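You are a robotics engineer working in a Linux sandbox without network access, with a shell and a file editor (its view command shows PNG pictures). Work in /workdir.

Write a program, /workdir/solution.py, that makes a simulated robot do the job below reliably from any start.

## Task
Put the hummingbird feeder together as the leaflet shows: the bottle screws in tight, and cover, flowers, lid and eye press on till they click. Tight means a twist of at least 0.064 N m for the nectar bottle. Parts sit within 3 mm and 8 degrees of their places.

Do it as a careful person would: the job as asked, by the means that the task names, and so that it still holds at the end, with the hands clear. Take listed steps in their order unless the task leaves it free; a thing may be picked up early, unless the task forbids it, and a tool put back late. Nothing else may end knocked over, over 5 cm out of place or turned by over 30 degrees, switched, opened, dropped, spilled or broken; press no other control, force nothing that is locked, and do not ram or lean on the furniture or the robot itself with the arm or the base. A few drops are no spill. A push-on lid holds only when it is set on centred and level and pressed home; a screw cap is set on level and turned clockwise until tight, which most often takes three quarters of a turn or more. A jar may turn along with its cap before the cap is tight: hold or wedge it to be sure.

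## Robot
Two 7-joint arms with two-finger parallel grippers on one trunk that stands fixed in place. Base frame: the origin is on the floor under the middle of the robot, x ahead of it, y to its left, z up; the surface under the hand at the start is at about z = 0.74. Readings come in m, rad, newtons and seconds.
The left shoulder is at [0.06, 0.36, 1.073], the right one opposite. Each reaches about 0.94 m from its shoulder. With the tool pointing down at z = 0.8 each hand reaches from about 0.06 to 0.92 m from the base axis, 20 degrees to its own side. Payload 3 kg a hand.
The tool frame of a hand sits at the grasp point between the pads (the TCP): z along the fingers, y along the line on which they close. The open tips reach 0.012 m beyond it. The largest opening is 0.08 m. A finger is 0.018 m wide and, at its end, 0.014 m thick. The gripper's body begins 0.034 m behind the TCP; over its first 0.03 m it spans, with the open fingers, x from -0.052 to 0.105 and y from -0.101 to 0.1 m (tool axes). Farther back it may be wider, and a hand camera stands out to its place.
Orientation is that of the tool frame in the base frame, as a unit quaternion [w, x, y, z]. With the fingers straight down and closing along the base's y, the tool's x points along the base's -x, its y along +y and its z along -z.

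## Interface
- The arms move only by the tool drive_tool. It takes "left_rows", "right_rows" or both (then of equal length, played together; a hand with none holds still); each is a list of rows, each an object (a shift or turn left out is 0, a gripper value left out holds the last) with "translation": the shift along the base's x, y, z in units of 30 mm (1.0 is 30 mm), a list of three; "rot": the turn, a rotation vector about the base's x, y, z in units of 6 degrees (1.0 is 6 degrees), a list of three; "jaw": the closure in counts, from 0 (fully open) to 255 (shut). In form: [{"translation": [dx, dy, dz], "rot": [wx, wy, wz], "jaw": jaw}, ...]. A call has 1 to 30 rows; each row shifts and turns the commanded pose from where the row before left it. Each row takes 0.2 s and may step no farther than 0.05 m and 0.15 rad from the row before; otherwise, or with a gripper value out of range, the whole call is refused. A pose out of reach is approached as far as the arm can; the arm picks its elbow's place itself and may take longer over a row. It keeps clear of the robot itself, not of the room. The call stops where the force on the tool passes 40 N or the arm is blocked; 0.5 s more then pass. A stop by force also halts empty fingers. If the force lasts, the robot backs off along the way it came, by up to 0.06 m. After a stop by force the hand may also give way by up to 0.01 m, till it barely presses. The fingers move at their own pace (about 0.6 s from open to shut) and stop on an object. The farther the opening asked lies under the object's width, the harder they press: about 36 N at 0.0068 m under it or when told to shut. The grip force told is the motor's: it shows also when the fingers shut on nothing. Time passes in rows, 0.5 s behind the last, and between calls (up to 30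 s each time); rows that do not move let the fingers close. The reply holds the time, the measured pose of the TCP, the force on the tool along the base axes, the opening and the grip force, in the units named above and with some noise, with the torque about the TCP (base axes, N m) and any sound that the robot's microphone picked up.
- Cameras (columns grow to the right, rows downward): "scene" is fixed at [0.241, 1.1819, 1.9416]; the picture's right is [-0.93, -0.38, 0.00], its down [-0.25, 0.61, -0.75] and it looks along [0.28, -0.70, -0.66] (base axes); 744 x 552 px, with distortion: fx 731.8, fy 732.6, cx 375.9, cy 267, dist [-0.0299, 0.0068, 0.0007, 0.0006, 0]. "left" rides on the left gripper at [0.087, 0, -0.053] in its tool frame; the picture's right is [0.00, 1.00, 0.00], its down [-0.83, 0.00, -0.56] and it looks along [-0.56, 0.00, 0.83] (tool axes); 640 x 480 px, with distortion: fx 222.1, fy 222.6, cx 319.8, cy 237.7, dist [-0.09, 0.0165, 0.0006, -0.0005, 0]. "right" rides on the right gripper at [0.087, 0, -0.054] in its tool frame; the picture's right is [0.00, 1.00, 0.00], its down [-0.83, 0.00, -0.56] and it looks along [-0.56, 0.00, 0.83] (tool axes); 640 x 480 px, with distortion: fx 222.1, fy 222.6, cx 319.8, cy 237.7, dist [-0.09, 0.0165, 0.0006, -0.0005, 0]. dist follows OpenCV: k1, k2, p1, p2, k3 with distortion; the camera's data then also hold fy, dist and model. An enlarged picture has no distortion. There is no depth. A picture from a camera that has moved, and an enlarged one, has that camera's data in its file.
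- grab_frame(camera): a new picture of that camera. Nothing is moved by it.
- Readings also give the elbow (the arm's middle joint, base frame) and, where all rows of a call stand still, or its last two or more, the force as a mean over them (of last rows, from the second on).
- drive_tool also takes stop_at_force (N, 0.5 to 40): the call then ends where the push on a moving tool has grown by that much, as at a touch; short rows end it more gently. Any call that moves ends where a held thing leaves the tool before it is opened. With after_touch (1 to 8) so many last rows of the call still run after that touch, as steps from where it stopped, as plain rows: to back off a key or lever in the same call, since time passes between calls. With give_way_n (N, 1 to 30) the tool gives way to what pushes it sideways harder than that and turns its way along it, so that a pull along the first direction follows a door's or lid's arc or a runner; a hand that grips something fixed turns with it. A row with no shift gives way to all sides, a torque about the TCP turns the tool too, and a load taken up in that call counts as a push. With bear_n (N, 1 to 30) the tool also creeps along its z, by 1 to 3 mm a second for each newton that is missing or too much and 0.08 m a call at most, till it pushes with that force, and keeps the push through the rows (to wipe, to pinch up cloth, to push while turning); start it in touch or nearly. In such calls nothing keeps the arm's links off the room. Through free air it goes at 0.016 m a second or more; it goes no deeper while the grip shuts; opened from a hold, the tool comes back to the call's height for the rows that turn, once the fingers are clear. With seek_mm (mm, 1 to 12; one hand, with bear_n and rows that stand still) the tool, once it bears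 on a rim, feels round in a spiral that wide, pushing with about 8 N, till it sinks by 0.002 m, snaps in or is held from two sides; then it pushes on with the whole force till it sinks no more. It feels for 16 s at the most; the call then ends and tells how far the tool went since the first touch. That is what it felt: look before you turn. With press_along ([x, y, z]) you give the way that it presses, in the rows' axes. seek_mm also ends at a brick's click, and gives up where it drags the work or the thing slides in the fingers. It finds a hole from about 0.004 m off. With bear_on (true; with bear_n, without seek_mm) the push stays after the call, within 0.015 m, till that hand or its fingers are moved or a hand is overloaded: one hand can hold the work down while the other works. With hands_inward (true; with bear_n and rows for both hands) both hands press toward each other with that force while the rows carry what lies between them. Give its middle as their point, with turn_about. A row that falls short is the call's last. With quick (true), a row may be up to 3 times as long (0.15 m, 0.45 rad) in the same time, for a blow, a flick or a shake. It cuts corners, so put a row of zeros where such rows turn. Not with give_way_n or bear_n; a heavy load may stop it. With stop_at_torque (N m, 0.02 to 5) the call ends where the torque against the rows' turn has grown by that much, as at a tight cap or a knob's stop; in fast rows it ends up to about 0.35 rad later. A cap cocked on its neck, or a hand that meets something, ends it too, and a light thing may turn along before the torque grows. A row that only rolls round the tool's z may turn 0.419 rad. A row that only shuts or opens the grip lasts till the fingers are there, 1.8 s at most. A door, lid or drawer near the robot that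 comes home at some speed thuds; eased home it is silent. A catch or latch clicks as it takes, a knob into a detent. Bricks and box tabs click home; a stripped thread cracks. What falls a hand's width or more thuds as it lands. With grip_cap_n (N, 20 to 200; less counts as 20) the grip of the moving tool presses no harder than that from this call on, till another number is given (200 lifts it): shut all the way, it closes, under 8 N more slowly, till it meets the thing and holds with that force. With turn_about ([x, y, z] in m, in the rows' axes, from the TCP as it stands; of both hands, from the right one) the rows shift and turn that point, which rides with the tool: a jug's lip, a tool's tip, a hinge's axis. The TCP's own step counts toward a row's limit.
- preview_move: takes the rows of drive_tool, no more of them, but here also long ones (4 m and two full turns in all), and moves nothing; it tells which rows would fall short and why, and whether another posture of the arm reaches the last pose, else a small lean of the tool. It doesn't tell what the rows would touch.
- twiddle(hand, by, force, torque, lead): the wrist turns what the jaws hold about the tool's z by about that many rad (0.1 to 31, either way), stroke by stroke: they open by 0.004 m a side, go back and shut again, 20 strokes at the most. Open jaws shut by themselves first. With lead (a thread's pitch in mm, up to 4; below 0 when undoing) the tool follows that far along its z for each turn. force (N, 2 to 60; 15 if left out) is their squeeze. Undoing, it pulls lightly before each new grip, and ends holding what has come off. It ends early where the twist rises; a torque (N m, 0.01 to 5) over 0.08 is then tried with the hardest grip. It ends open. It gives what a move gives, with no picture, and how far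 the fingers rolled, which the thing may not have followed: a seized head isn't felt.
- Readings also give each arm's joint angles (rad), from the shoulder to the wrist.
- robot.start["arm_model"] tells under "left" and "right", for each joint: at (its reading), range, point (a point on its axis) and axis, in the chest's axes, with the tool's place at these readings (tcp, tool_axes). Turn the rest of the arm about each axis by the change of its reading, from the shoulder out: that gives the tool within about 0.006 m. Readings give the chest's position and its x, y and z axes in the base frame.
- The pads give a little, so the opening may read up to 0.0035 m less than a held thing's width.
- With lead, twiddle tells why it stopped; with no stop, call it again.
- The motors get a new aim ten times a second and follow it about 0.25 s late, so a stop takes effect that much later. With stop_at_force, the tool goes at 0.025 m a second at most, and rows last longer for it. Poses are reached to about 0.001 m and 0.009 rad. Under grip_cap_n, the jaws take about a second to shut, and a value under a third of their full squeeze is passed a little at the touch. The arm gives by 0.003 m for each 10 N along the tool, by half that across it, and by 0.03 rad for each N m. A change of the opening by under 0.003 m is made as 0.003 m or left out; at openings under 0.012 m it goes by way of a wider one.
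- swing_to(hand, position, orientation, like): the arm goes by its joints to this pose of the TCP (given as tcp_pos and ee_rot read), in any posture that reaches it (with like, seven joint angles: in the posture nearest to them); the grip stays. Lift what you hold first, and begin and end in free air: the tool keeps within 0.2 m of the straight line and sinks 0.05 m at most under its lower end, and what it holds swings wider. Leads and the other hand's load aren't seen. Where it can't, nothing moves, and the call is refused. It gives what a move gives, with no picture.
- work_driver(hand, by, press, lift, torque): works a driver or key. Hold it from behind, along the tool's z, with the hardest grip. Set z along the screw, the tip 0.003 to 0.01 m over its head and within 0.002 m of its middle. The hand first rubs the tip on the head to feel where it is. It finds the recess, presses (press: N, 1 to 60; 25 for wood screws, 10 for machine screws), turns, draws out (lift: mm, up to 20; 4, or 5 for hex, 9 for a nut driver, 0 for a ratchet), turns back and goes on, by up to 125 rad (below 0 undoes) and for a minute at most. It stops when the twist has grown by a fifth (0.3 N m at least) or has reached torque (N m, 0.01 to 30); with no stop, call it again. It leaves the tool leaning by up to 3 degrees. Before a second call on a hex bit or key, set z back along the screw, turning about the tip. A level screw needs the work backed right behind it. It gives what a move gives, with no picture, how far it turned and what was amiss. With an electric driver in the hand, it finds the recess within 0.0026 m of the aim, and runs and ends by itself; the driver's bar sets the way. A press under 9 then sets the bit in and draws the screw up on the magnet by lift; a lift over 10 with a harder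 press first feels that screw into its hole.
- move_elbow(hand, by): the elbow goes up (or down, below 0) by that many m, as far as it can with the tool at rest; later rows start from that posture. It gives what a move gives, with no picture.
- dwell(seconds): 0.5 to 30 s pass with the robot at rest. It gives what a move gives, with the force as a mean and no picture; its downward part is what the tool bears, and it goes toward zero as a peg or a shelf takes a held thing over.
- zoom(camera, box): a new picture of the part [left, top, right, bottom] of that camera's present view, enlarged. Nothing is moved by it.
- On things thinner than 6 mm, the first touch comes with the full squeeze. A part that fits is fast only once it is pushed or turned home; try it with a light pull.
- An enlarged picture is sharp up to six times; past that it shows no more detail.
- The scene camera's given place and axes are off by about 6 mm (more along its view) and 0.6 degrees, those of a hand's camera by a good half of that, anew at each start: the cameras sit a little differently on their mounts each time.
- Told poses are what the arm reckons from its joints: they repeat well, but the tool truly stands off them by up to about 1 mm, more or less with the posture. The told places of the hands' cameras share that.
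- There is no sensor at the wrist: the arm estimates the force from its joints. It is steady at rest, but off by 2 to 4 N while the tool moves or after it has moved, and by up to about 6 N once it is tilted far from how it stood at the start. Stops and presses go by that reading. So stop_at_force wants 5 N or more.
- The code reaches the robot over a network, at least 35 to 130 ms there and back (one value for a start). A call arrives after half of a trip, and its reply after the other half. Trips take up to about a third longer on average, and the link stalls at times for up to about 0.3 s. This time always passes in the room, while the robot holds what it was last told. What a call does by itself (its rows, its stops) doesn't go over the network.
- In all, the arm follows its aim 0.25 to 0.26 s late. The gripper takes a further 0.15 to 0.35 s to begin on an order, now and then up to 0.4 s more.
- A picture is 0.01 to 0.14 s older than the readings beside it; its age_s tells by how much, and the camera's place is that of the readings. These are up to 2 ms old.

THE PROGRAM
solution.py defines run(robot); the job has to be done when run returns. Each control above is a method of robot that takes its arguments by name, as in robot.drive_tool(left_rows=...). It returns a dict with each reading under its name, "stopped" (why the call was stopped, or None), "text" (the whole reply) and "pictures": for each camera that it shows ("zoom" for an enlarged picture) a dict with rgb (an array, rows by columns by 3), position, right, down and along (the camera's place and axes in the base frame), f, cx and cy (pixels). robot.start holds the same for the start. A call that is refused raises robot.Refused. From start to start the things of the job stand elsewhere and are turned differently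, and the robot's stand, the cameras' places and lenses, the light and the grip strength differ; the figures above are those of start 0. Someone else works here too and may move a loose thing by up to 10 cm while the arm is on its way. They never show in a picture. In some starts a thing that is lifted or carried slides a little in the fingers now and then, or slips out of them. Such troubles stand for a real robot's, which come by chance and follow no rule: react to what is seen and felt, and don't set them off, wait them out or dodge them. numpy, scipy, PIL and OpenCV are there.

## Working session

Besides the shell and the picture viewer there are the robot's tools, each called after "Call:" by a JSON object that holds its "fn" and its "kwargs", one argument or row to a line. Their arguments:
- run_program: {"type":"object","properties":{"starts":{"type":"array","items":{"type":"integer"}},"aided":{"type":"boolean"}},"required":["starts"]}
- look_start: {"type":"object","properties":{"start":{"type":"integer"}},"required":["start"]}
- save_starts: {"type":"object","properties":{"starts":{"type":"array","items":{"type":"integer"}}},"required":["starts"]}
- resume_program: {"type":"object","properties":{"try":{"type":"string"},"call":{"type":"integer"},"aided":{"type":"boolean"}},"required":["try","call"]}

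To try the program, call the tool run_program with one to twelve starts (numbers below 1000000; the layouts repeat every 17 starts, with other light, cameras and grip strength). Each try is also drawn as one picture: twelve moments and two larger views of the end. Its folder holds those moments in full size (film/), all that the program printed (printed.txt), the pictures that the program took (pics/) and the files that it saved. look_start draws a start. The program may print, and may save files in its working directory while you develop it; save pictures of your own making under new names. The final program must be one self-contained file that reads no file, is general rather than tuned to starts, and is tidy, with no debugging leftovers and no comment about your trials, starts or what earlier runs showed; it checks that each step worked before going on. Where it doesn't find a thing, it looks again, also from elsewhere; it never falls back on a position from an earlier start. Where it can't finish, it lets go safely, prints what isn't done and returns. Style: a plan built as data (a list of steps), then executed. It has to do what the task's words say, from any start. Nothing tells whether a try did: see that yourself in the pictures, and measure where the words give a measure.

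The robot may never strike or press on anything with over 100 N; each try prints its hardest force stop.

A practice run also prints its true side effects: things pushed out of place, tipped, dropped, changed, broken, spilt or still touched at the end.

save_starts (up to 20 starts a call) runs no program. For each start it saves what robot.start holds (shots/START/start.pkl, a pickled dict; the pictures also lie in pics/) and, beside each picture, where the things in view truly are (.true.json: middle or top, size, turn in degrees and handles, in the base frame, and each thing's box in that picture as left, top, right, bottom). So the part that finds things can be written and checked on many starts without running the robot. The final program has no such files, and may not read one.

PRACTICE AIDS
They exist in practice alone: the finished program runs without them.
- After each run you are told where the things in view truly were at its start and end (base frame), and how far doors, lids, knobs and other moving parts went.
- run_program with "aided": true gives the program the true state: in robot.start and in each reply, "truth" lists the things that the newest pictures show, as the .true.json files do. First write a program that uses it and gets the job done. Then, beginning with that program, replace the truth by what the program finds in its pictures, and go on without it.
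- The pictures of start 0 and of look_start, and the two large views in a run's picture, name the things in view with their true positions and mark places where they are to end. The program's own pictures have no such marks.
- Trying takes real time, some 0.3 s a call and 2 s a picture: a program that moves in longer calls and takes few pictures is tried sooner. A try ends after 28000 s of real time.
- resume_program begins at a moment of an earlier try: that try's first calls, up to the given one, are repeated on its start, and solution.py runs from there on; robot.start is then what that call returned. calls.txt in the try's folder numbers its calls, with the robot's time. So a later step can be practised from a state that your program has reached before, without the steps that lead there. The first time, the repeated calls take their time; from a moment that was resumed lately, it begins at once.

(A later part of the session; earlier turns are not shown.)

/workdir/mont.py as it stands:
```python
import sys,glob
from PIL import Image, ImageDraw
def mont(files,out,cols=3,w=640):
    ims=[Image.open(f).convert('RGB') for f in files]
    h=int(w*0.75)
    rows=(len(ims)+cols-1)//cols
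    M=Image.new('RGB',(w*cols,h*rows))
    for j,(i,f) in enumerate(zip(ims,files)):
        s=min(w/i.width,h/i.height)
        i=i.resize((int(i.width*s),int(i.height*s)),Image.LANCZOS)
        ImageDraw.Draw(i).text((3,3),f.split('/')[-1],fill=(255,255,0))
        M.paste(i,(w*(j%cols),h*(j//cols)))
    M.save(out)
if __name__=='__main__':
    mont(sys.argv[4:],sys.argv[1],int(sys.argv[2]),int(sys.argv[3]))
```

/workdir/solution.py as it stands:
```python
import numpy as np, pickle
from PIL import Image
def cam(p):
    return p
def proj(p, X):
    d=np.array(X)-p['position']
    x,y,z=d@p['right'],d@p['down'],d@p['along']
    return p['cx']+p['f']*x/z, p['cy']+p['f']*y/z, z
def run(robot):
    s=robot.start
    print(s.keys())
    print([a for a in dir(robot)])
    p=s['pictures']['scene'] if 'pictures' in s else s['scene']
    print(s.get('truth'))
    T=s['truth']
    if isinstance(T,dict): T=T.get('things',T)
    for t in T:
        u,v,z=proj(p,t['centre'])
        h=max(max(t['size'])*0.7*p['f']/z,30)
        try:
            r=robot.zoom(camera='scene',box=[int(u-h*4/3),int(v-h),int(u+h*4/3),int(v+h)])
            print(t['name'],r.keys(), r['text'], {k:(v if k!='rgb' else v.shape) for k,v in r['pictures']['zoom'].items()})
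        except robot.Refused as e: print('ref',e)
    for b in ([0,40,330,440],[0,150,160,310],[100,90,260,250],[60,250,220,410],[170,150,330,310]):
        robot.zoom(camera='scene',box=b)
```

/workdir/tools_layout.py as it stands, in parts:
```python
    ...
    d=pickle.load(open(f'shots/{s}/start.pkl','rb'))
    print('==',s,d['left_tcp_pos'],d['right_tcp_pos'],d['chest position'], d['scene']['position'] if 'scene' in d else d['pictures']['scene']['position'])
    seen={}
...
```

View /tmp/a.png

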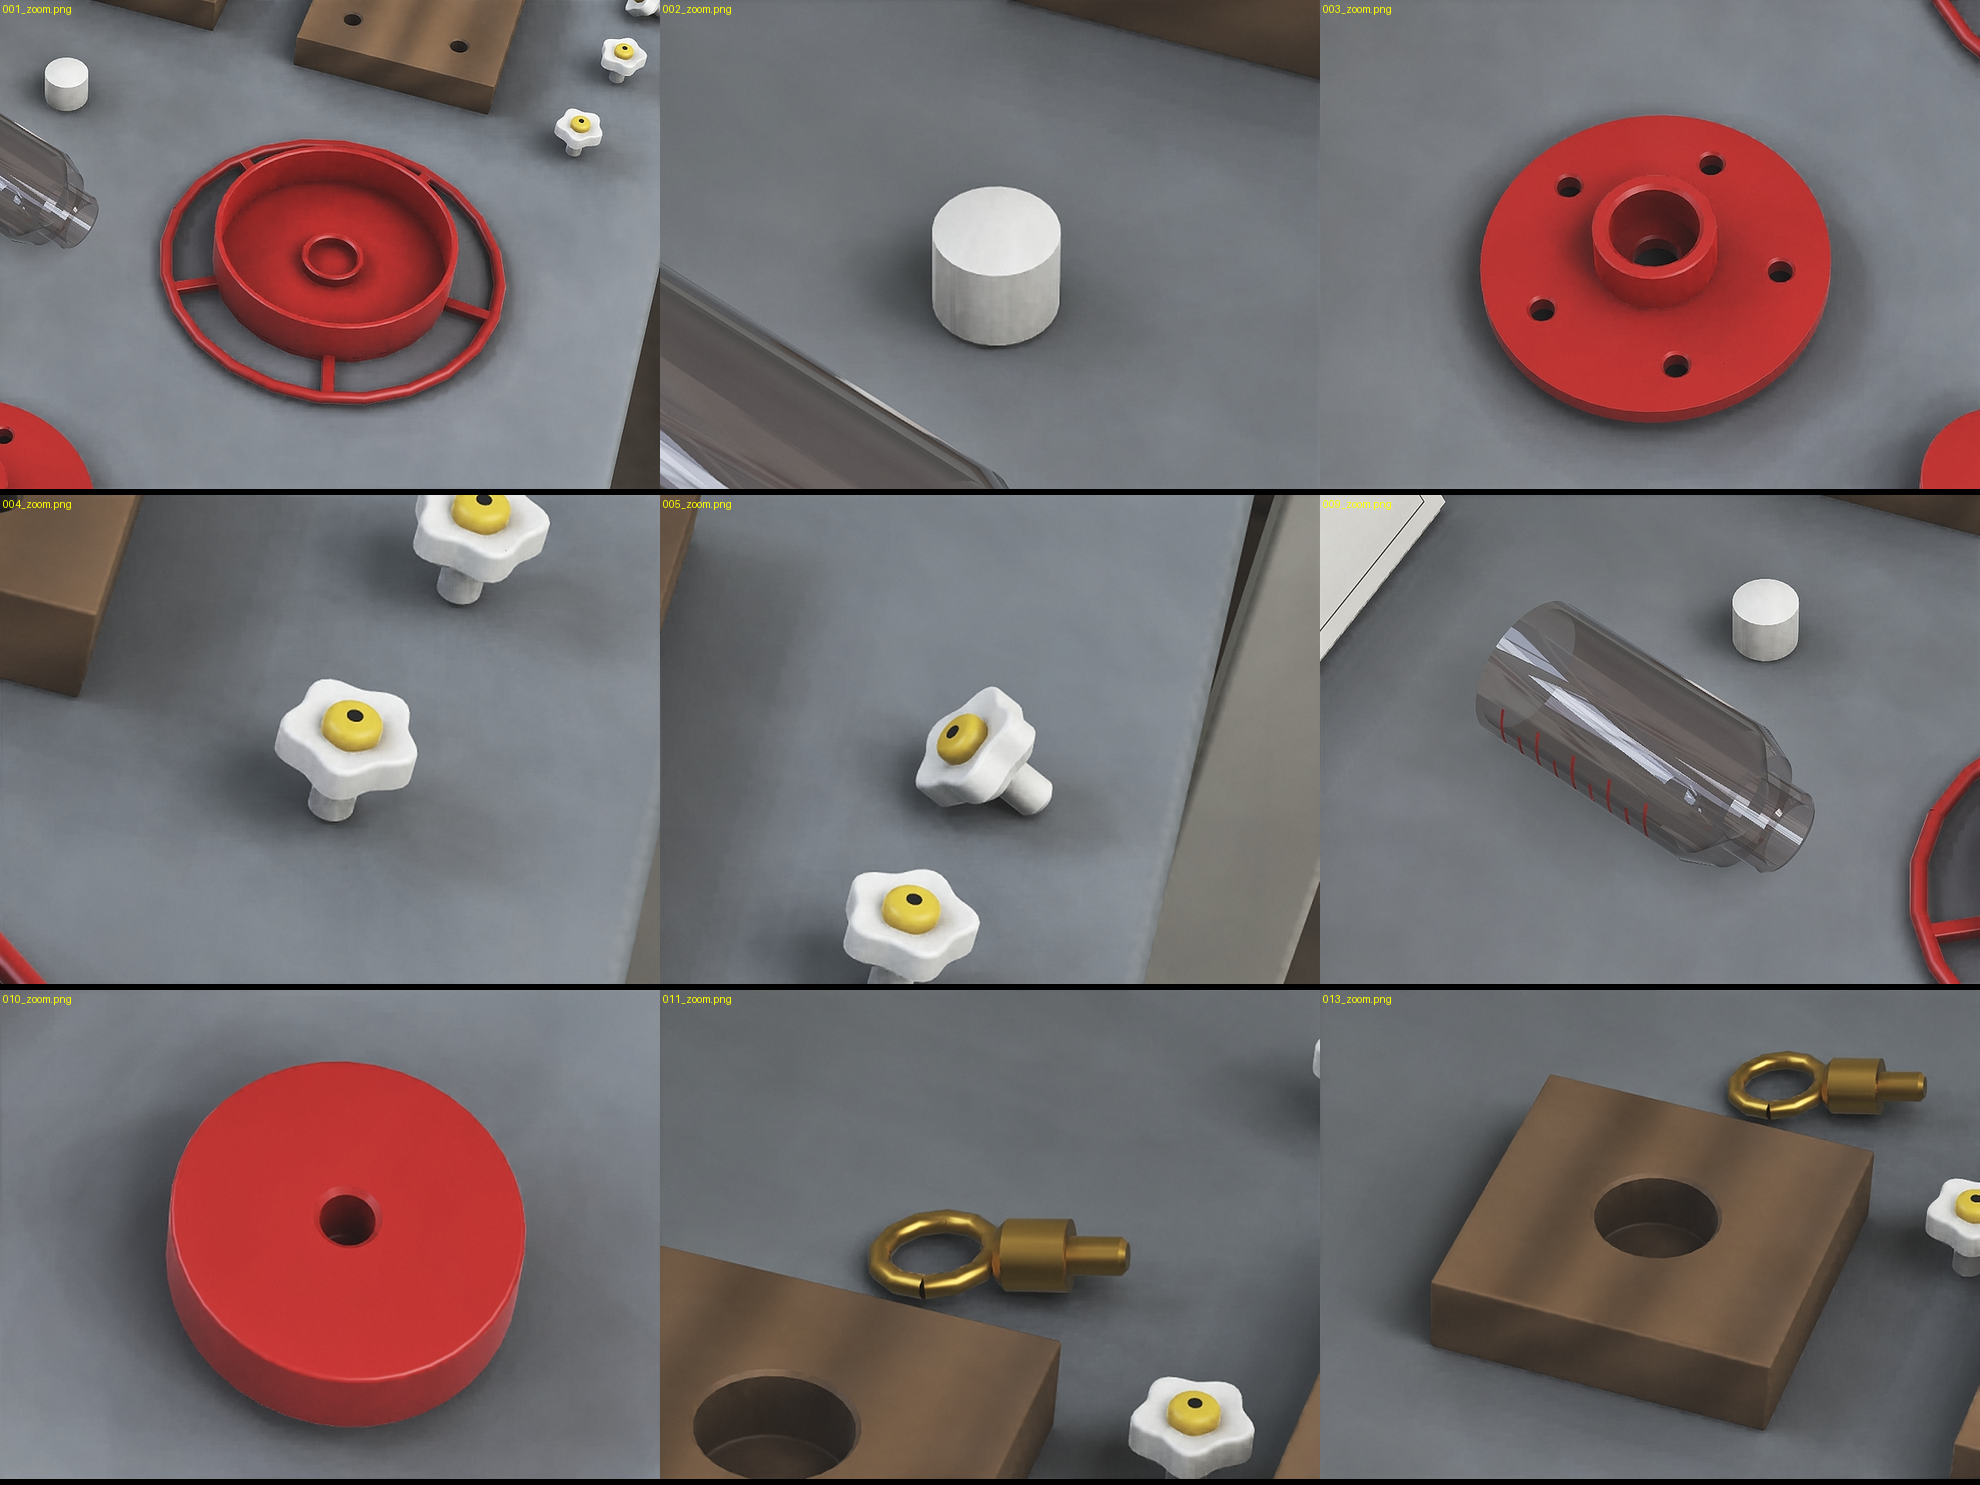

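View /tmp/b.png

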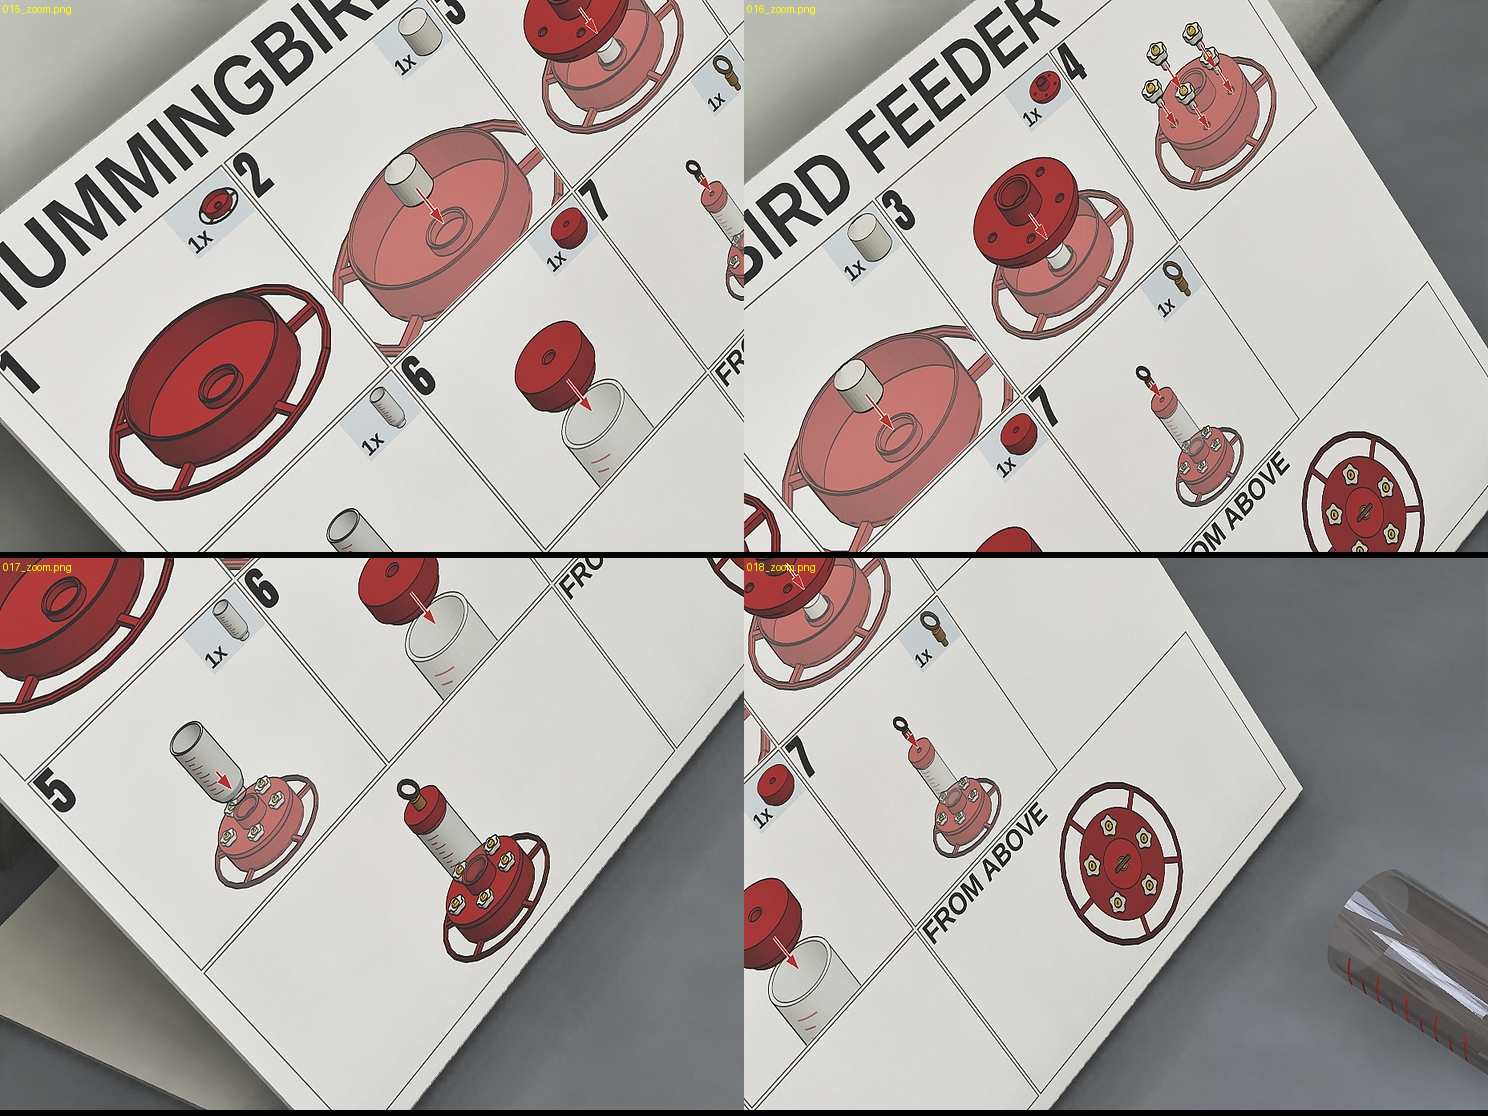

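```bash
cd /workdir; cat > /tmp/reach.py <<'E'
import json,pickle,numpy as np
S={'L':np.array([0.06,0.36,1.073]),'R':np.array([0.06,-0.36,1.073])}
for s in range(17):
    seen={}
    for c in ('scene','left','right'):
        for t in json.load(open(f'shots/{s}/pics/000_{c}.true.json'))['things']:
            seen[(t['name'],tuple(t['centre']))]=t
    out=[]
    for k,t in sorted(seen.items()):
        c=np.array(t['centre'])
        dl,dr=[np.linalg.norm((c-S[a])[:2]) for a in 'LR']
        d=min(dl,dr)
        if d>0.77 or 'basin' in t['name']: out.append(f"{t['name'].split()[-1]}:{'L' if dl<dr else 'R'}{d:.3f}/t{t['tilt']}")
    print(s,*out)
d=pickle.load(open('shots/3/start.pkl','rb'))
for a in ('left','right'):
    m=d['arm_model'][a]; P=np.array(m['point']); print(np.round(np.linalg.norm(np.diff(P,axis=0),axis=1),4), np.linalg.norm(P[-1]-m['tcp']), np.linalg.norm(P[3]-P[1]))
E
python3 /tmp/reach.py
```

```text
0 basin:L0.732/t0 flower:R0.874/t0 valve:L0.815/t0 board:R0.796/t0
1 basin:R0.792/t0 flower:L0.802/t0 eye:R0.800/t100 bottle:R0.843/t90
2 basin:R0.765/t0 cover:L0.788/t0 flower:R0.888/t0 flower:R0.870/t0 board:R0.772/t0
3 basin:L0.795/t0 bottle:R0.857/t90 board:R0.772/t0
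4 basin:L0.671/t0 flower:L0.828/t0 flower:R0.775/t0 bottle:L0.845/t90 board:R0.812/t0
5 basin:L0.780/t0 valve:L0.833/t0 board:R0.796/t0
6 basin:L0.807/t0 cover:L0.786/t0 board:R0.796/t0
7 basin:L0.678/t0 eye:L0.824/t100 bottle:R0.785/t90 board:R0.831/t0
8 basin:R0.837/t0 cover:L0.780/t0 board:R0.772/t0
9 basin:L0.826/t0 cover:L0.788/t0 board:R0.796/t0
10 basin:L0.744/t0 bottle:R0.781/t90 board:R0.772/t0
11 basin:L0.794/t0 flower:R0.818/t0 bottle:R0.863/t90 board:R0.772/t0
12 basin:L0.794/t0 eye:L0.801/t100 bottle:R0.866/t90
13 basin:L0.709/t0 flower:L0.791/t0 flower:R0.785/t0 bottle:L0.864/t90 board:R0.812/t0
14 basin:R0.711/t0 bottle:R0.864/t90 board:R0.772/t0
15 lid:L0.800/t0 basin:L0.622/t0 flower:L0.855/t0 bottle:R0.772/t90 board:R0.796/t0
16 basin:L0.673/t0 valve:R0.853/t0 bottle:L0.828/t90 board:R0.796/t0
[0.     0.316  0.0825 0.3928 0.     0.1386] 0.1000000499999875 0.3265795615160263
[0.     0.316  0.0825 0.3927 0.     0.1385] 0.1000000499999875 0.3266268513150748
```

```bash
cd /workdir; mkdir -p dev; cat > dev/lib0.py <<'E'
import numpy as np, pickle, time
from scipy.spatial.transform import Rotation as Rot
DOWN=np.diag([-1.,1,-1])
def quat2R(q): return Rot.from_quat([q[1],q[2],q[3],q[0]]).as_matrix()
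def R2quat(R):
    q=Rot.from_matrix(R).as_quat(); return [float(q[3]),float(q[0]),float(q[1]),float(q[2])]
def rv(v): return Rot.from_rotvec(np.array(v,float)).as_matrix()
def rz(a): return rv([0,0,np.radians(a)])
def jaw(gap): return int(np.clip(round(255*(1-gap/0.08)),0,255))
class B:
    def __init__(s,robot):
        s.r=robot; s.s=dict(robot.start); s.truth=robot.start.get('truth')
    def call(s,name,verbose=False,**k):
        r=getattr(s.r,name)(**k); s.s.update(r)
        if verbose: print('>>',name,{a:b for a,b in k.items() if 'rows' not in a},'\n  ',r['text'].replace('\n',' | '),'\n   stopped:',r['stopped'], list(r.get('pictures',{})))
        return r
    def pose(s,h): return np.array(s.s[h+'_tcp_pos']),quat2R(s.s[h+'_ee_rot'])
    def rows(s,h,p,R=None,step=0.04,astep=0.14,gap=None,n=None):
        p0,R0=s.pose(h); R=R0 if R is None else R
        d=np.array(p)-p0; w=Rot.from_matrix(R@R0.T).as_rotvec()
        n=n or int(max(1,np.ceil(np.linalg.norm(d)/step),np.ceil(np.linalg.norm(w)/astep)))
        rows=[{'translation':(d/n/0.03).tolist(),'rot':(np.degrees(w)/n/6).tolist()} for _ in range(n)]
        if gap is not None: rows[0]['jaw']=jaw(gap)
        return rows
    def move(s,h,p,R=None,verbose=False,step=0.04,astep=0.14,gap=None,**k):
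        rows=s.rows(h,p,R,step,astep,gap)
        for i in range(0,len(rows),30):
            r=s.call('drive_tool',verbose,**{h+'_rows':rows[i:i+30]},**k)
            if r['stopped']: print('STOPPED',r['stopped']); break
        return r
    def grip(s,h,gap,verbose=False,**k):
        return s.call('drive_tool',verbose,**{h+'_rows':[{'jaw':jaw(gap)}]},**k)
    def find(s,name,all=False):
        r=s.call('grab_frame',camera='scene')
        T=[t for t in r['truth'] if name in t['name']]
        return T if all else T[0]
    def zoom_at(s,cam,X,half):
        c=s.cam(cam); d=np.array(X)-c['position']; x,y,z=d@c['right'],d@c['down'],d@c['along']
        x/=z;y/=z;r2=x*x+y*y;k=1+c['dist'][0]*r2+c['dist'][1]*r2*r2
        u,v=c['cx']+c['f']*x*k,c['cy']+c['f']*y*k
        h=max(half*c['f']/z,20)
        H,W=c['rgb'].shape[:2]
        return s.call('zoom',camera=cam,box=[int(max(0,u-h*4/3)),int(max(0,v-h)),int(min(W,u+h*4/3)),int(min(H,v+h))])
    def cam(s,cam):
        if not hasattr(s,'c0'):
            s.c0={}
            st=s.r.start
            for c in ('scene','left','right'):
                p=st.get('pictures',{}).get(c)
                if p is None: p=s.call('grab_frame',camera=c)['pictures'][c]
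                p=dict(p)
                if c!='scene':
                    t,R=np.array(st[c+'_tcp_pos']),quat2R(st[c+'_ee_rot'])
                    p['position']=R.T@(p['position']-t)
                    for a in ('right','down','along'): p[a]=R.T@p[a]
                s.c0[c]=p
        p=dict(s.c0[cam])
        if cam!='scene':
            t,R=s.pose(cam); p['position']=R@p['position']+t
            for a in ('right','down','along'): p[a]=R@p[a]
        return p
E
cat > dev/e1.py <<'E'
def run(robot):
    b=B(robot); b.cam('left')
    t0=time.time()
    b.move('right',[0.6,-0.36,0.95],DOWN,verbose=True)
    print(time.time()-t0)
    b.move('left',[0.62,0.42,0.85],DOWN,verbose=True)
    print(time.time()-t0)
    r=b.call('grab_frame',True,camera='left'); print(r.keys())
    print(time.time()-t0)
    for g in (0.08,0.04,0.0):
        b.grip('left',g,True)
        b.call('zoom',True,camera='left',box=[160,220,480,460])
        b.call('zoom',True,camera='left',box=[213+ (0 if g>0.05 else 30 if g>0.01 else 55),290,320+(0 if g>0.05 else 30 if g>0.01 else 55),370])
    print(time.time()-t0)
    b.grip('left',0.08)
    # reach tests
    for tilt in (20,30,40,47,55):
      for flip in (0,180):
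        for rr in (0.86,0.875,0.885):
            u=np.array([0.838,0.295,0])/0.8884
            p=np.array([0.06,-0.36,0.76])+u*rr
            ax=np.cross(u,[0,0,1])
            R=rv(ax*np.radians(tilt))@rz(np.degrees(np.arctan2(u[1],u[0]))+flip*0.995)@DOWN
            r=b.call('preview_move',right_rows=b.rows('right',p,R,n=20))
            print(tilt,flip,rr,r['text'].replace('\n',' | '))
    print(r.keys())
E
cat dev/lib0.py dev/e1.py > solution.py
```

```text
(no output)
```

Call:
{"fn": "run_program", "kwargs": {
  "starts": [2],
  "aided": true
}}

```text
start 2: the program ran to its end; ended at 14 s after 43 calls; force stops 0; side effects: none; picture: runs/003_start2/film.png
truly, at the start (base frame, m): feeder basin middle [0.74, -0.01, 0.754], turned -90.0 degrees; float valve middle [0.618, 0.049, 0.751], turned -102.0 degrees; feeder cover middle [0.83, 0.191, 0.757], turned -83.0 degrees; feeder flower middle [0.704, 0.158, 0.752], turned 93.0 degrees; feeder flower middle [0.552, -0.259, 0.752], turned -56.0 degrees; feeder flower middle [0.569, -0.356, 0.752], turned -100.0 degrees; feeder flower middle [0.898, -0.065, 0.752], turned -48.0 degrees; feeder flower middle [0.916, -0.207, 0.752], turned -75.0 degrees; nectar bottle middle [0.553, -0.164, 0.766], turned -101.0 degrees; bottle lid middle [0.674, 0.354, 0.751], turned 24.0 degrees; hanging eye middle [0.583, -0.019, 0.747], turned 47.0 degrees; parts board middle [0.67, -0.255, 0.751], turned -90.0 degrees; parts board middle [0.82, -0.225, 0.751], turned -90.0 degrees
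truly, at the end (base frame, m): feeder basin middle [0.74, -0.01, 0.754], turned -90.0 degrees; float valve middle [0.618, 0.049, 0.751], turned -102.0 degrees; feeder cover middle [0.83, 0.191, 0.757], turned -83.0 degrees; feeder flower middle [0.704, 0.158, 0.752], turned 93.0 degrees; feeder flower middle [0.552, -0.259, 0.752], turned -56.0 degrees; feeder flower middle [0.569, -0.356, 0.752], turned -100.0 degrees; feeder flower middle [0.898, -0.065, 0.752], turned -48.0 degrees; feeder flower middle [0.916, -0.207, 0.752], turned -75.0 degrees; nectar bottle middle [0.553, -0.164, 0.766], turned -101.0 degrees; bottle lid middle [0.674, 0.354, 0.751], turned 24.0 degrees; hanging eye middle [0.583, -0.019, 0.747], turned 47.0 degrees; parts board middle [0.67, -0.255, 0.751], turned -90.0 degrees; parts board middle [0.82, -0.225, 0.751], turned -90.0 degrees
r posture reaches the last pose from here)
30 180 0.86 right hand would fall short: row 18, 19, 20 (row 18: joint 7 at its end (1 is at the shoulder); short by 0.01 m and 0.07 rad; another posture of the arm reaches the last pose)
30 180 0.875 right hand would fall short: row 18, 19, 20 (row 18: joint 7 at its end (1 is at the shoulder); short by 0.014 m and 0.087 rad; another posture of the arm reaches the last pose)
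30 180 0.885 right hand would fall short: row 18, 19, 20 (row 18: joint 7 at its end (1 is at the shoulder); short by 0.019 m and 0.122 rad; no clear posture reaches the last pose from here)
40 0 0.86 every row is in reach
40 0 0.875 every row is in reach
40 0 0.885 every row is in reach
40 180 0.86 right hand would fall short: row 19, 20 (row 19: joint 7 at its end (1 is at the shoulder); short by 0.008 m and 0.052 rad; another posture of the arm reaches the last pose)
40 180 0.875 right hand would fall short: row 19, 20 (row 19: joint 7 at its end (1 is at the shoulder); short by 0.014 m and 0.087 rad; another posture of the arm reaches the last pose)
40 180 0.885 right hand would fall short: row 19, 20 (row 19: joint 7 at its end (1 is at the shoulder); short by 0.019 m and 0.122 rad; another posture of the arm reaches the last pose)
47 0 0.86 every row is in reach
47 0 0.875 every row is in reach
47 0 0.885 every row is in reach
47 180 0.86 right hand would fall short: row 20 (row 20: joint 7 at its end (1 is at the shoulder); short by 0.012 m and 0.07 rad; another posture of the arm reaches the last pose)
47 180 0.875 right hand would fall short: row 20 (row 20: joint 7 at its end (1 is at the shoulder); short by 0.021 m and 0.122 rad; another posture of the arm reaches the last pose)
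47 180 0.885 right hand would fall short: row 19, 20 (row 19: joint 7 at its end (1 is at the shoulder); short by 0.004 m and 0.017 rad; another posture of the arm reaches the last pose)
55 0 0.86 every row is in reach
55 0 0.875 every row is in reach
55 0 0.885 every row is in reach
55 180 0.86 every row is in reach
55 180 0.875 right hand would fall short: row 20 (row 20: joint 7 at its end (1 is at the shoulder); short by 0.006 m and 0.035 rad; another posture of the arm reaches the last pose)
55 180 0.885 right hand would fall short: row 20 (row 20: joint 7 at its end (1 is at the shoulder); short by 0.012 m and 0.07 rad; another posture of the arm reaches the last pose)
dict_keys(['stopped', 'text', 'right hand would fall short', 'truth', 'pictures'])
```

```bash
cd /workdir; d=$(ls -d runs/* | tail -1); cut -c1-900 $d/printed.txt; ls $d/pics | grep png
```

```text
>> drive_tool {} 
   clock: 1.2 | left_tcp_pos: [0.5919, 0.2029, 1.055] | left_ee_rot: [0.001, 0.0, 1.0, -0.001] | left_wrist_force: [0.2, 0.4, -0.7] | left_ft_torque: [-0.01, 0.04, -0.07] | left_finger_gap: 0.0801 | left_grip_force: 0.1 | left_joint angles: [0.202, 0.037, 0.086, 2.068, -0.003, 1.037, 0.29] | left_elbow: [0.1499, 0.3342, 1.386] | right_tcp_pos: [0.5994, -0.3596, 0.9499] | right_ee_rot: [0.0, 0.0, 1.0, 0.001] | right_wrist_force: [-0.5, -1.4, 0.9] | right_ft_torque: [0.1, -0.12, 0.16] | right_finger_gap: 0.0801 | right_grip_force: 0.0 | right_joint angles: [0.01, 0.138, -0.012, 2.232, 0.005, 0.771, -0.003] | right_elbow: [0.185, -0.3602, 1.375] | right joints allow a turn about the tool's z of: [2.094, -3.665] | chest position: [0.0, 0.0002, 1.0729] | chest axes: [[1.0, 0.0, 0.0002], [0.0, 1.0, -0.0002], [-0.0002, 0.0002, 1.0]] 
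   stopped: None []
0.6680912971496582
>> drive_tool {} 
   clock: 3.5 | left_tcp_pos: [0.6203, 0.4196, 0.8501] | left_ee_rot: [0.0, 0.0, 1.0, -0.001] | left_wrist_force: [0.3, -0.5, 0.5] | left_ft_torque: [0.11, 0.21, 0.02] | left_finger_gap: 0.0801 | left_grip_force: 0.0 | left_joint angles: [-0.049, 0.393, -0.056, 2.173, 0.044, 0.578, -0.138] | left_elbow: [0.2562, 0.3741, 1.3341] | right_tcp_pos: [0.5998, -0.36, 0.9502] | right_ee_rot: [0.0, 0.0, 1.0, 0.0] | right_wrist_force: [0.7, -0.7, 1.0] | right_ft_torque: [0.08, -0.03, 0.09] | right_finger_gap: 0.0801 | right_grip_force: 0.1 | right_joint angles: [0.012, 0.136, -0.012, 2.232, 0.002, 0.771, 0.0] | right_elbow: [0.1849, -0.3591, 1.375] | left joints allow a turn about the tool's z of: [4.189, -2.793] | chest position: [0.0001, -0.0002, 1.0729] | chest axes: [[1.0, 0.0, 0.0001], [0.0, 1.0, 0.0002], [-0.0001, -0.0002, 1.0]] 
   stopped: None []
1.8331267833709717
>> grab_frame {'camera': 'left'} 
   taken 
   stopped: None ['left']
dict_keys(['stopped', 'text', 'taken', 'truth', 'pictures'])
2.513096809387207
>> drive_tool {} 
   clock: 4.4 | left_tcp_pos: [0.6201, 0.4198, 0.8499] | left_ee_rot: [0.001, 0.0, 1.0, 0.0] | left_wrist_force: [0.6, -0.2, 0.4] | left_mean force: [0.69, -0.16, 0.47] | left_ft_torque: [0.08, 0.18, -0.01] | left_finger_gap: 0.0801 | left_grip_force: 0.1 | left_joint angles: [-0.047, 0.391, -0.059, 2.175, 0.042, 0.576, -0.134] | left_elbow: [0.2562, 0.3741, 1.3341] | right_tcp_pos: [0.5998, -0.3599, 0.9501] | right_ee_rot: [0.0, 0.0, 1.0, 0.0] | right_wrist_force: [0.7, -0.7, 1.1] | right_mean force: [0.65, -0.75, 1.11] | right_ft_torque: [0.12, -0.04, 0.06] | right_finger_gap: 0.0801 | right_grip_force: 0.1 | right_joint angles: [0.012, 0.136, -0.012, 2.232, 0.002, 0.771, -0.002] | right_elbow: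 [0.1851, -0.36, 1.3749] | left joints allow a turn about the tool's z of: [4.189, -2.793] | chest position: [0.0002, -0.0, 1.0729] | chest axes: [[1.0, 0.0, 0.0], [0.0, 1.0, 0.0], [0.0, 0.0, 1.0
   stopped: None []
>> zoom {'camera': 'left', 'box': [160, 220, 480, 460]} 
   1.78 times; it has an f, cx and cy of its own 
   stopped: None ['zoom']
>> zoom {'camera': 'left', 'box': [213, 290, 320, 370]} 
   5.55 times; it has an f, cx and cy of its own 
   stopped: None ['zoom']
>> drive_tool {} 
   clock: 6.0 | left_tcp_pos: [0.6201, 0.4198, 0.8499] | left_ee_rot: [0.001, 0.0, 1.0, 0.0] | left_wrist_force: [0.6, -0.2, 0.4] | left_mean force: [0.7, -0.12, 0.47] | left_ft_torque: [0.08, 0.16, -0.02] | left_finger_gap: 0.0399 | left_grip_force: 0.1 | left_joint angles: [-0.047, 0.391, -0.058, 2.175, 0.042, 0.576, -0.134] | left_elbow: [0.2562, 0.3741, 1.3341] | right_tcp_pos: [0.5998, -0.3599, 0.9501] | right_ee_rot: [0.0, 0.0, 1.0, 0.0] | right_wrist_force: [0.6, -0.8, 1.1] | right_mean force: [0.64, -0.77, 1.13] | right_ft_torque: [0.11, -0.04, 0.06] | right_finger_gap: 0.0801 | right_grip_force: 0.1 | right_joint angles: [0.012, 0.138, -0.012, 2.232, 0.002, 0.771, -0.002] | right_elbow: [0.1851, -0.36, 1.3749] | left joints allow a turn about the tool's z of: [4.189, -2.793] | chest position: [0.0002, -0.0, 1.0729] | chest axes: [[1.0, 0.0, 0.0], [0.0, 1.0, 0.0], [0.0, 0.0, 1.0]
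   stopped: None []
>> zoom {'camera': 'left', 'box': [160, 220, 480, 460]} 
   1.78 times; it has an f, cx and cy of its own 
   stopped: None ['zoom']
>> zoom {'camera': 'left', 'box': [243, 290, 350, 370]} 
   5.64 times; it has an f, cx and cy of its own 
   stopped: None ['zoom']
>> drive_tool {} 
   clock: 7.6 | left_tcp_pos: [0.6201, 0.4198, 0.8499] | left_ee_rot: [0.001, 0.0, 1.0, 0.0] | left_wrist_force: [0.7, -0.2, 0.5] | left_mean force: [0.68, -0.09, 0.47] | left_ft_torque: [0.08, 0.19, -0.02] | left_finger_gap: 0.0 | left_grip_force: 24.8 | left_joint angles: [-0.047, 0.391, -0.059, 2.175, 0.042, 0.576, -0.134] | left_elbow: [0.2562, 0.3741, 1.3341] | right_tcp_pos: [0.5998, -0.3599, 0.9501] | right_ee_rot: [0.0, 0.0, 1.0, 0.0] | right_wrist_force: [0.6, -0.8, 1.1] | right_mean force: [0.61, -0.81, 1.12] | right_ft_torque: [0.11, -0.04, 0.06] | right_finger_gap: 0.0801 | right_grip_force: 0.0 | right_joint angles: [0.012, 0.138, -0.012, 2.232, 0.002, 0.771, -0.002] | right_elbow: [0.1851, -0.36, 1.3749] | left joints allow a turn about the tool's z of: [4.189, -2.793] | chest position: [0.0002, -0.0, 1.0729] | chest axes: [[1.0, 0.0, 0.0], [0.0, 1.0, 0.0], [0.0, 0.0, 1.0]]
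   stopped: None []
>> zoom {'camera': 'left', 'box': [160, 220, 480, 460]} 
   1.78 times; it has an f, cx and cy of its own 
   stopped: None ['zoom']
>> zoom {'camera': 'left', 'box': [268, 290, 375, 370]} 
   5.68 times; it has an f, cx and cy of its own 
   stopped: None ['zoom']
7.8522796630859375
20 0 0.86 right hand would fall short: row 20 (row 20: the arm is stretched; short by 0.004 m and 0.0 rad; no clear posture reaches the last pose from here)
20 0 0.875 right hand would fall short: row 20 (row 20: the arm is stretched; short by 0.022 m and 0.017 rad; no clear posture reaches the last pose from here)
20 0 0.885 right hand would fall short: row 19, 20 (row 19: the arm is stretched; short by 0.011 m and 0.017 rad; no clear posture reaches the last pose from here)
20 180 0.86 right hand would fall short: row 17, 18, 19, 20 (row 17: joint 7 at its end (1 is at the shoulder); short by 0.007 m and 0.035 rad; no clear posture reaches the last pose from here)
20 180 0.875 right hand would fall short: row 17, 18, 19, 20 (row 17: joint 7 at its end (1 is at the shoulder); short by 0.012 m and 0.07 rad; no clear posture reaches the last pose from here)
20 180 0.885 right hand would fall short: row 17, 18, 19, 20 (row 17: joint 7 at its end (1 is at the shoulder); short by 0.014 m and 0.087 rad; no clear posture reaches the last pose from here)
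30 0 0.86 every row is in reach
30 0 0.875 every row is in reach
30 0 0.885 right hand would fall short: row 20 (row 20: the arm is stretched; short by 0.009 m and 0.017 rad; no clear posture reaches the last pose from here)
30 180 0.86 right hand would fall short: row 18, 19, 20 (row 18: joint 7 at its end (1 is at the shoulder); short by 0.01 m and 0.07 rad; another posture of the arm reaches the last pose)
30 180 0.875 right hand would fall short: row 18, 19, 20 (row 18: joint 7 at its end (1 is at the shoulder); short by 0.014 m and 0.087 rad; another posture of the arm reaches the last pose)
30 180 0.885 right hand would fall short: row 18, 19, 20 (row 18: joint 7 at its end (1 is at the shoulder); short by 0.019 m and 0.122 rad; no clear posture reaches the last pose from here)
40 0 0.86 every row is in reach
40 0 0.875 every row is in reach
40 0 0.885 every row is in reach
40 180 0.86 right hand would fall short: row 19, 20 (row 19: joint 7 at its end (1 is at the shoulder); short by 0.008 m and 0.052 rad; another posture of the arm reaches the last pose)
40 180 0.875 right hand would fall short: row 19, 20 (row 19: joint 7 at its end (1 is at the shoulder); short by 0.014 m and 0.087 rad; another posture of the arm reaches the last pose)
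40 180 0.885 right hand would fall short: row 19, 20 (row 19: joint 7 at its end (1 is at the shoulder); short by 0.019 m and 0.122 rad; another posture of the arm reaches the last pose)
47 0 0.86 every row is in reach
47 0 0.875 every row is in reach
47 0 0.885 every row is in reach
47 180 0.86 right hand would fall short: row 20 (row 20: joint 7 at its end (1 is at the shoulder); short by 0.012 m and 0.07 rad; another posture of the arm reaches the last pose)
47 180 0.875 right hand would fall short: row 20 (row 20: joint 7 at its end (1 is at the shoulder); short by 0.021 m and 0.122 rad; another posture of the arm reaches the last pose)
47 180 0.885 right hand would fall short: row 19, 20 (row 19: joint 7 at its end (1 is at the shoulder); short by 0.004 m and 0.017 rad; another posture of the arm reaches the last pose)
55 0 0.86 every row is in reach
55 0 0.875 every row is in reach
55 0 0.885 every row is in reach
55 180 0.86 every row is in reach
55 180 0.875 right hand would fall short: row 20 (row 20: joint 7 at its end (1 is at the shoulder); short by 0.006 m and 0.035 rad; another posture of the arm reaches the last pose)
55 180 0.885 right hand would fall short: row 20 (row 20: joint 7 at its end (1 is at the shoulder); short by 0.012 m and 0.07 rad; another posture of the arm reaches the last pose)
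dict_keys(['stopped', 'text', 'right hand would fall short', 'truth', 'pictures'])
000_left.png
000_right.png
000_scene.png
003_left.png
005_zoom.png
006_zoom.png
009_zoom.png
010_zoom.png
012_zoom.png
013_zoom.png
```

```bash
cd /workdir; d=$(ls -d runs/* | tail -1); python3 mont.py /tmp/a.png 3 640 $d/pics/{003_left,005_zoom,006_zoom,009_zoom,010_zoom,013_zoom}.png; cat $d/pics/006_zoom.json
```

```text
{"position": [0.5327, 0.4197, 0.9032], "right": [-0.0017, 1.0, -0.001], "down": [0.8265, 0.0018, 0.5631], "along": [0.5631, 0.0001, -0.8265], "f": 1233.6, "cx": 631.3, "cy": -291.3, "age_s": 0.115}
```

View /tmp/a.png

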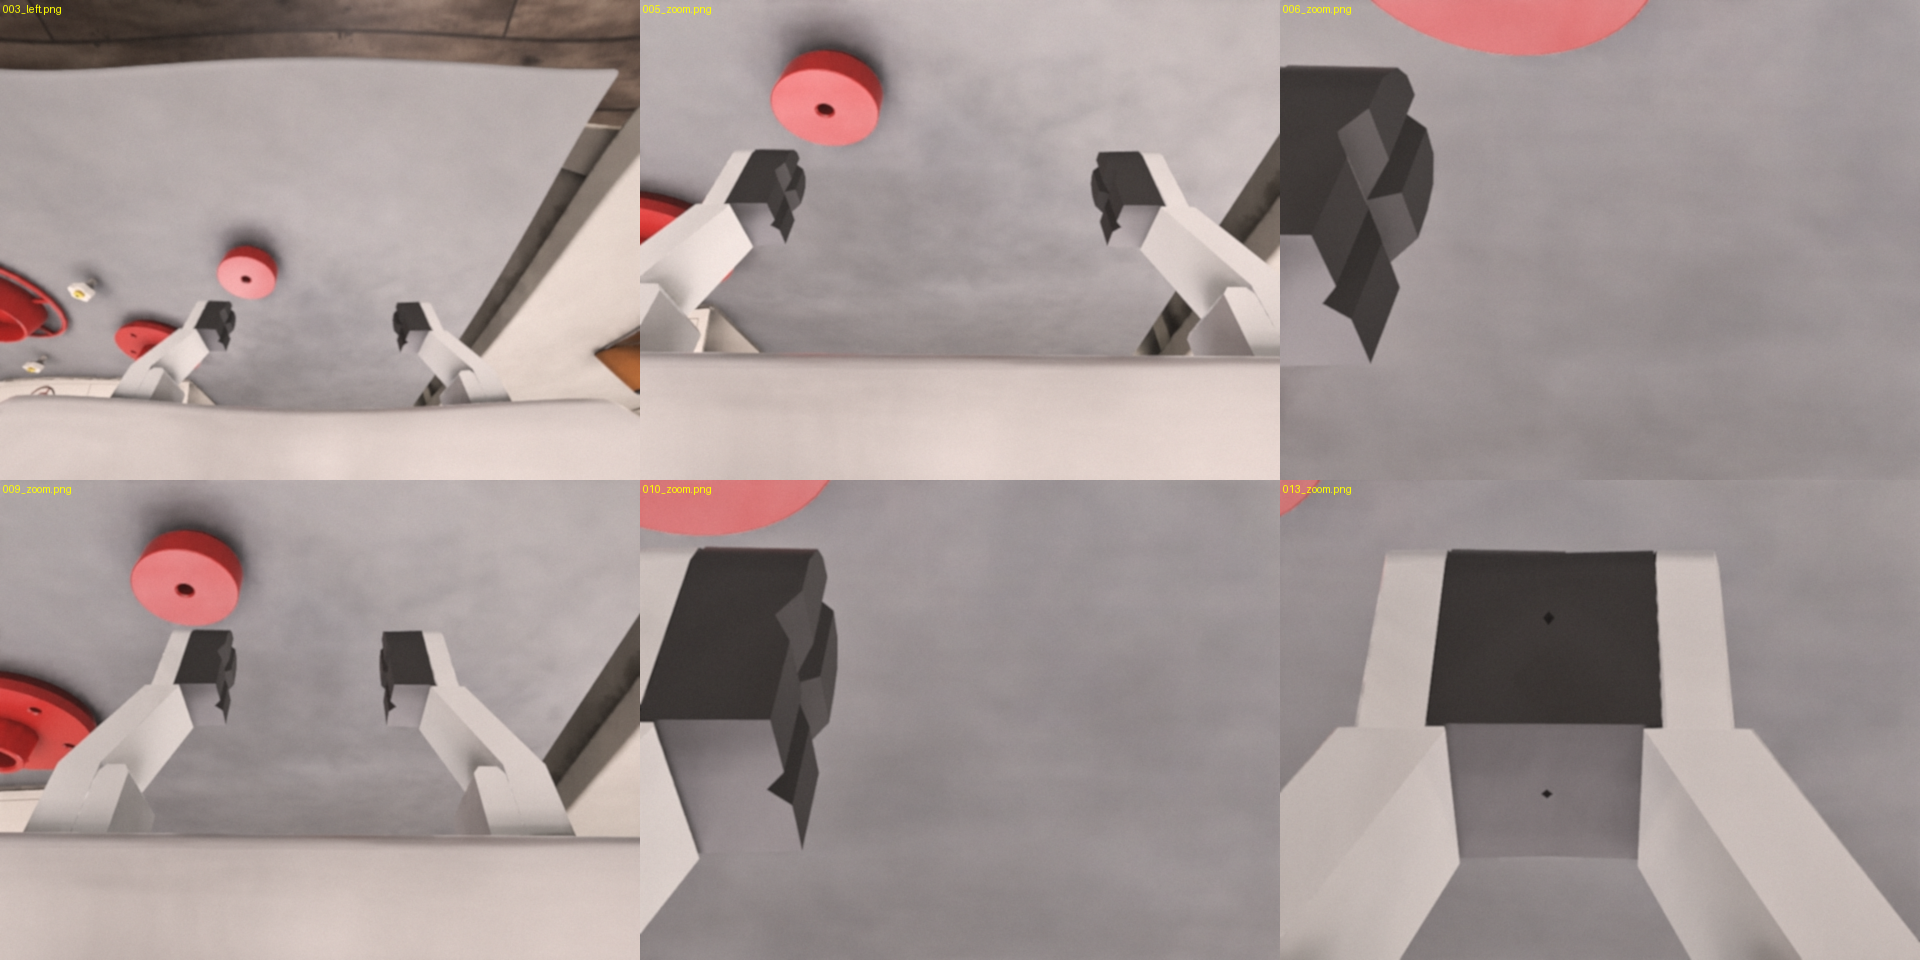

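```bash
cd /workdir; cat > /tmp/c.py <<'E'
import pickle,numpy as np
from scipy.spatial.transform import Rotation as Rot
def quat2R(q): return Rot.from_quat([q[1],q[2],q[3],q[0]]).as_matrix()
for s in range(17):
    d=pickle.load(open(f'shots/{s}/start.pkl','rb'))
    o=[]
    for h in ('left','right'):
        p=d[h]; R=quat2R(d[h+'_ee_rot'])
        o.append((np.round(R.T@(p['position']-d[h+'_tcp_pos']),4).tolist(),np.round(R.T@p['along'],3).tolist(),p['f'],p['cx'],p['cy'],p['dist'][:2].tolist()))
    print(s,o[0],o[1][2],d['scene']['f'])
E
python3 /tmp/c.py
cat > dev/e2.py <<'E'
def run(robot):
    b=B(robot); b.cam('left')
    data=[]
    def snap(tag,h,X,half):
        r=b.zoom_at(h,X,half); keep(tag,h,r)
    def keep(tag,h,r):
        p=r['pictures']['zoom']
        data.append(dict(tag=tag,hand=h,pic=p,tcp=b.s[h+'_tcp_pos'],rot=b.s[h+'_ee_rot'],gap=b.s[h+'_finger_gap'],truth=r['truth']))
    T={t['name']:t for t in b.truth}
    b.move('right',[0.5,-0.45,1.0],DOWN)
    b.move('left',[0.62,0.55,0.86],DOWN)
    for g in (0.0,0.03,0.08):
        b.grip('left',g); b.call('dwell',seconds=0.5)
        keep('fing','left',b.call('zoom',camera='left',box=[180,240,460,450]))
        if g<0.01: keep('fing','left',b.call('zoom',camera='left',box=[240,290,400,410]))
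    c=np.array(T['feeder cover']['centre'])
    b.move('left',[0.62,0.45,0.93],DOWN)
    for yaw,tx,ty,hh in [(0,0,0,.08),(0,0,0,.14),(60,0,0,.08),(120,0,0,.08),(150,0,0,.10),(60,0,25,.1),(0,0,25,.1),(-60,0,0,.08),(-120,0,0,.08),(-150,0,0,.12),(-60,25,0,.1),(0,25,0,.1),(0,0,-25,.1),(0,-25,0,.1)]:
        R=rv(np.radians([tx,ty,0]))@rz(yaw)@DOWN
        p=c-R@np.array([0.02,0,hh])
        b.move('left',p,R); b.call('dwell',seconds=0.5)
        snap('cover','left',c,0.07)
    b.move('left',[0.62,0.3,0.93],DOWN)
    for name,half in (('feeder basin',0.1),('float valve',0.025),('bottle lid',0.04)):
        c=np.array(T[name]['centre'])
        for yaw,off,hh in [(0,0.087,0.1),(0,0,0.07),(70,-0.03,0.06),(-70,0.02,0.1)]:
            R=rz(yaw)@DOWN
            b.move('left',c-R@np.array([off,0,hh]),R); b.call('dwell',seconds=0.5)
            snap(name,'left',c,half)
    for t in b.truth:
        c=np.array(t['centre'])
        if (t['name']=='hanging eye' or t['name']=='feeder flower') and c[1]>-0.08 and c[0]<0.7:
          for yaw,off,hh in [(0,0.087,0.05),(0,0,0.05),(70,-0.03,0.05),(-50,0.0,0.05)]:
            R=rz(yaw)@DOWN
            b.move('left',c-R@np.array([off,0,hh]),R); b.call('dwell',seconds=0.5)
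            snap(t['name'],'left',c,0.035)
    c=np.array(T['nectar bottle']['centre'])
    b.move('left',[0.62,0.3,0.93],DOWN)
    for yaw,off,hh in [(0,-0.1,0.12),(0,-0.2,0.1),(60,-0.12,0.12)]:
        R=rz(yaw)@DOWN
        b.move('left',c+[off,0,hh],R); b.call('dwell',seconds=0.5)
        snap('bottle','left',c,0.07)
    pickle.dump(data,open('data.pkl','wb'))
E
cat dev/lib0.py dev/e2.py > solution.py
```

```text
Traceback (most recent call last):
  File "/tmp/c.py", line 8, in <module>
    p=d[h]; R=quat2R(d[h+'_ee_rot'])
      ~^^^
KeyError: 'left'
```

Call:
{"fn": "run_program", "kwargs": {
  "starts": [4],
  "aided": true
}}

```text
start 4: the program ran to its end; ended at 149 s after 126 calls; force stops 0; side effects: none; picture: runs/004_start4/film.png
truly, at the start (base frame, m): feeder basin middle [0.699, 0.156, 0.754], turned -94.0 degrees; float valve middle [0.614, 0.415, 0.751], turned 0.0 degrees; feeder cover middle [0.768, 0.411, 0.757], turned 99.0 degrees; feeder flower middle [0.637, 0.025, 0.752], turned 7.0 degrees; feeder flower middle [0.584, -0.212, 0.752], turned -128.0 degrees; feeder flower middle [0.824, 0.042, 0.752], turned -161.0 degrees; feeder flower middle [0.57, -0.097, 0.752], turned 90.0 degrees; feeder flower middle [0.825, -0.235, 0.752], turned -44.0 degrees; nectar bottle middle [0.876, 0.14, 0.766], turned 97.0 degrees; bottle lid middle [0.558, 0.285, 0.751], turned 91.0 degrees; hanging eye middle [0.542, -0.033, 0.747], turned 28.0 degrees; parts board middle [0.67, -0.105, 0.751], turned -90.0 degrees; parts board middle [0.82, -0.075, 0.751], turned -90.0 degrees
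truly, at the end (base frame, m): feeder basin middle [0.699, 0.156, 0.754], turned -94.0 degrees; float valve middle [0.614, 0.415, 0.751], turned 0.0 degrees; feeder cover middle [0.768, 0.411, 0.757], turned 99.0 degrees; feeder flower middle [0.637, 0.025, 0.752], turned 7.0 degrees; feeder flower middle [0.584, -0.212, 0.752], turned -128.0 degrees; feeder flower middle [0.824, 0.042, 0.752], turned -161.0 degrees; feeder flower middle [0.57, -0.097, 0.752], turned 90.0 degrees; feeder flower middle [0.825, -0.235, 0.752], turned -44.0 degrees; nectar bottle middle [0.876, 0.14, 0.766], turned 97.0 degrees; bottle lid middle [0.558, 0.285, 0.751], turned 91.0 degrees; hanging eye middle [0.542, -0.033, 0.747], turned 28.0 degrees; parts board middle [0.82, -0.075, 0.751], turned -90.0 degrees; parts board middle [0.67, -0.105, 0.751], turned -90.0 degrees; leaflet middle [1.05, 0.048, 0.873], turned -90.0 degrees
```

```bash
cd /workdir; d=$(ls -d runs/* | tail -1); cut -c1-900 $d/printed.txt; ls $d $d/pics | grep -v json | tr '\n' ' '
```

```text
runs/004_start4: calls.txt data.pkl film film.png pics printed.txt solution.py  runs/004_start4/pics: 000_left.png 000_right.png 000_scene.png 006_zoom.png 007_zoom.png 010_zoom.png 014_zoom.png 019_zoom.png 022_zoom.png 026_zoom.png 029_zoom.png 033_zoom.png 036_zoom.png 040_zoom.png 044_zoom.png 047_zoom.png 051_zoom.png 055_zoom.png 058_zoom.png 062_zoom.png 065_zoom.png 070_zoom.png 074_zoom.png 077_zoom.png 081_zoom.png 084_zoom.png 088_zoom.png 091_zoom.png 095_zoom.png 098_zoom.png 102_zoom.png 105_zoom.png 109_zoom.png 112_zoom.png 116_zoom.png 119_zoom.png 123_zoom.png 126_zoom.png 130_zoom.png 133_zoom.png 137_zoom.png 142_zoom.png 145_zoom.png 148_zoom.png 
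```

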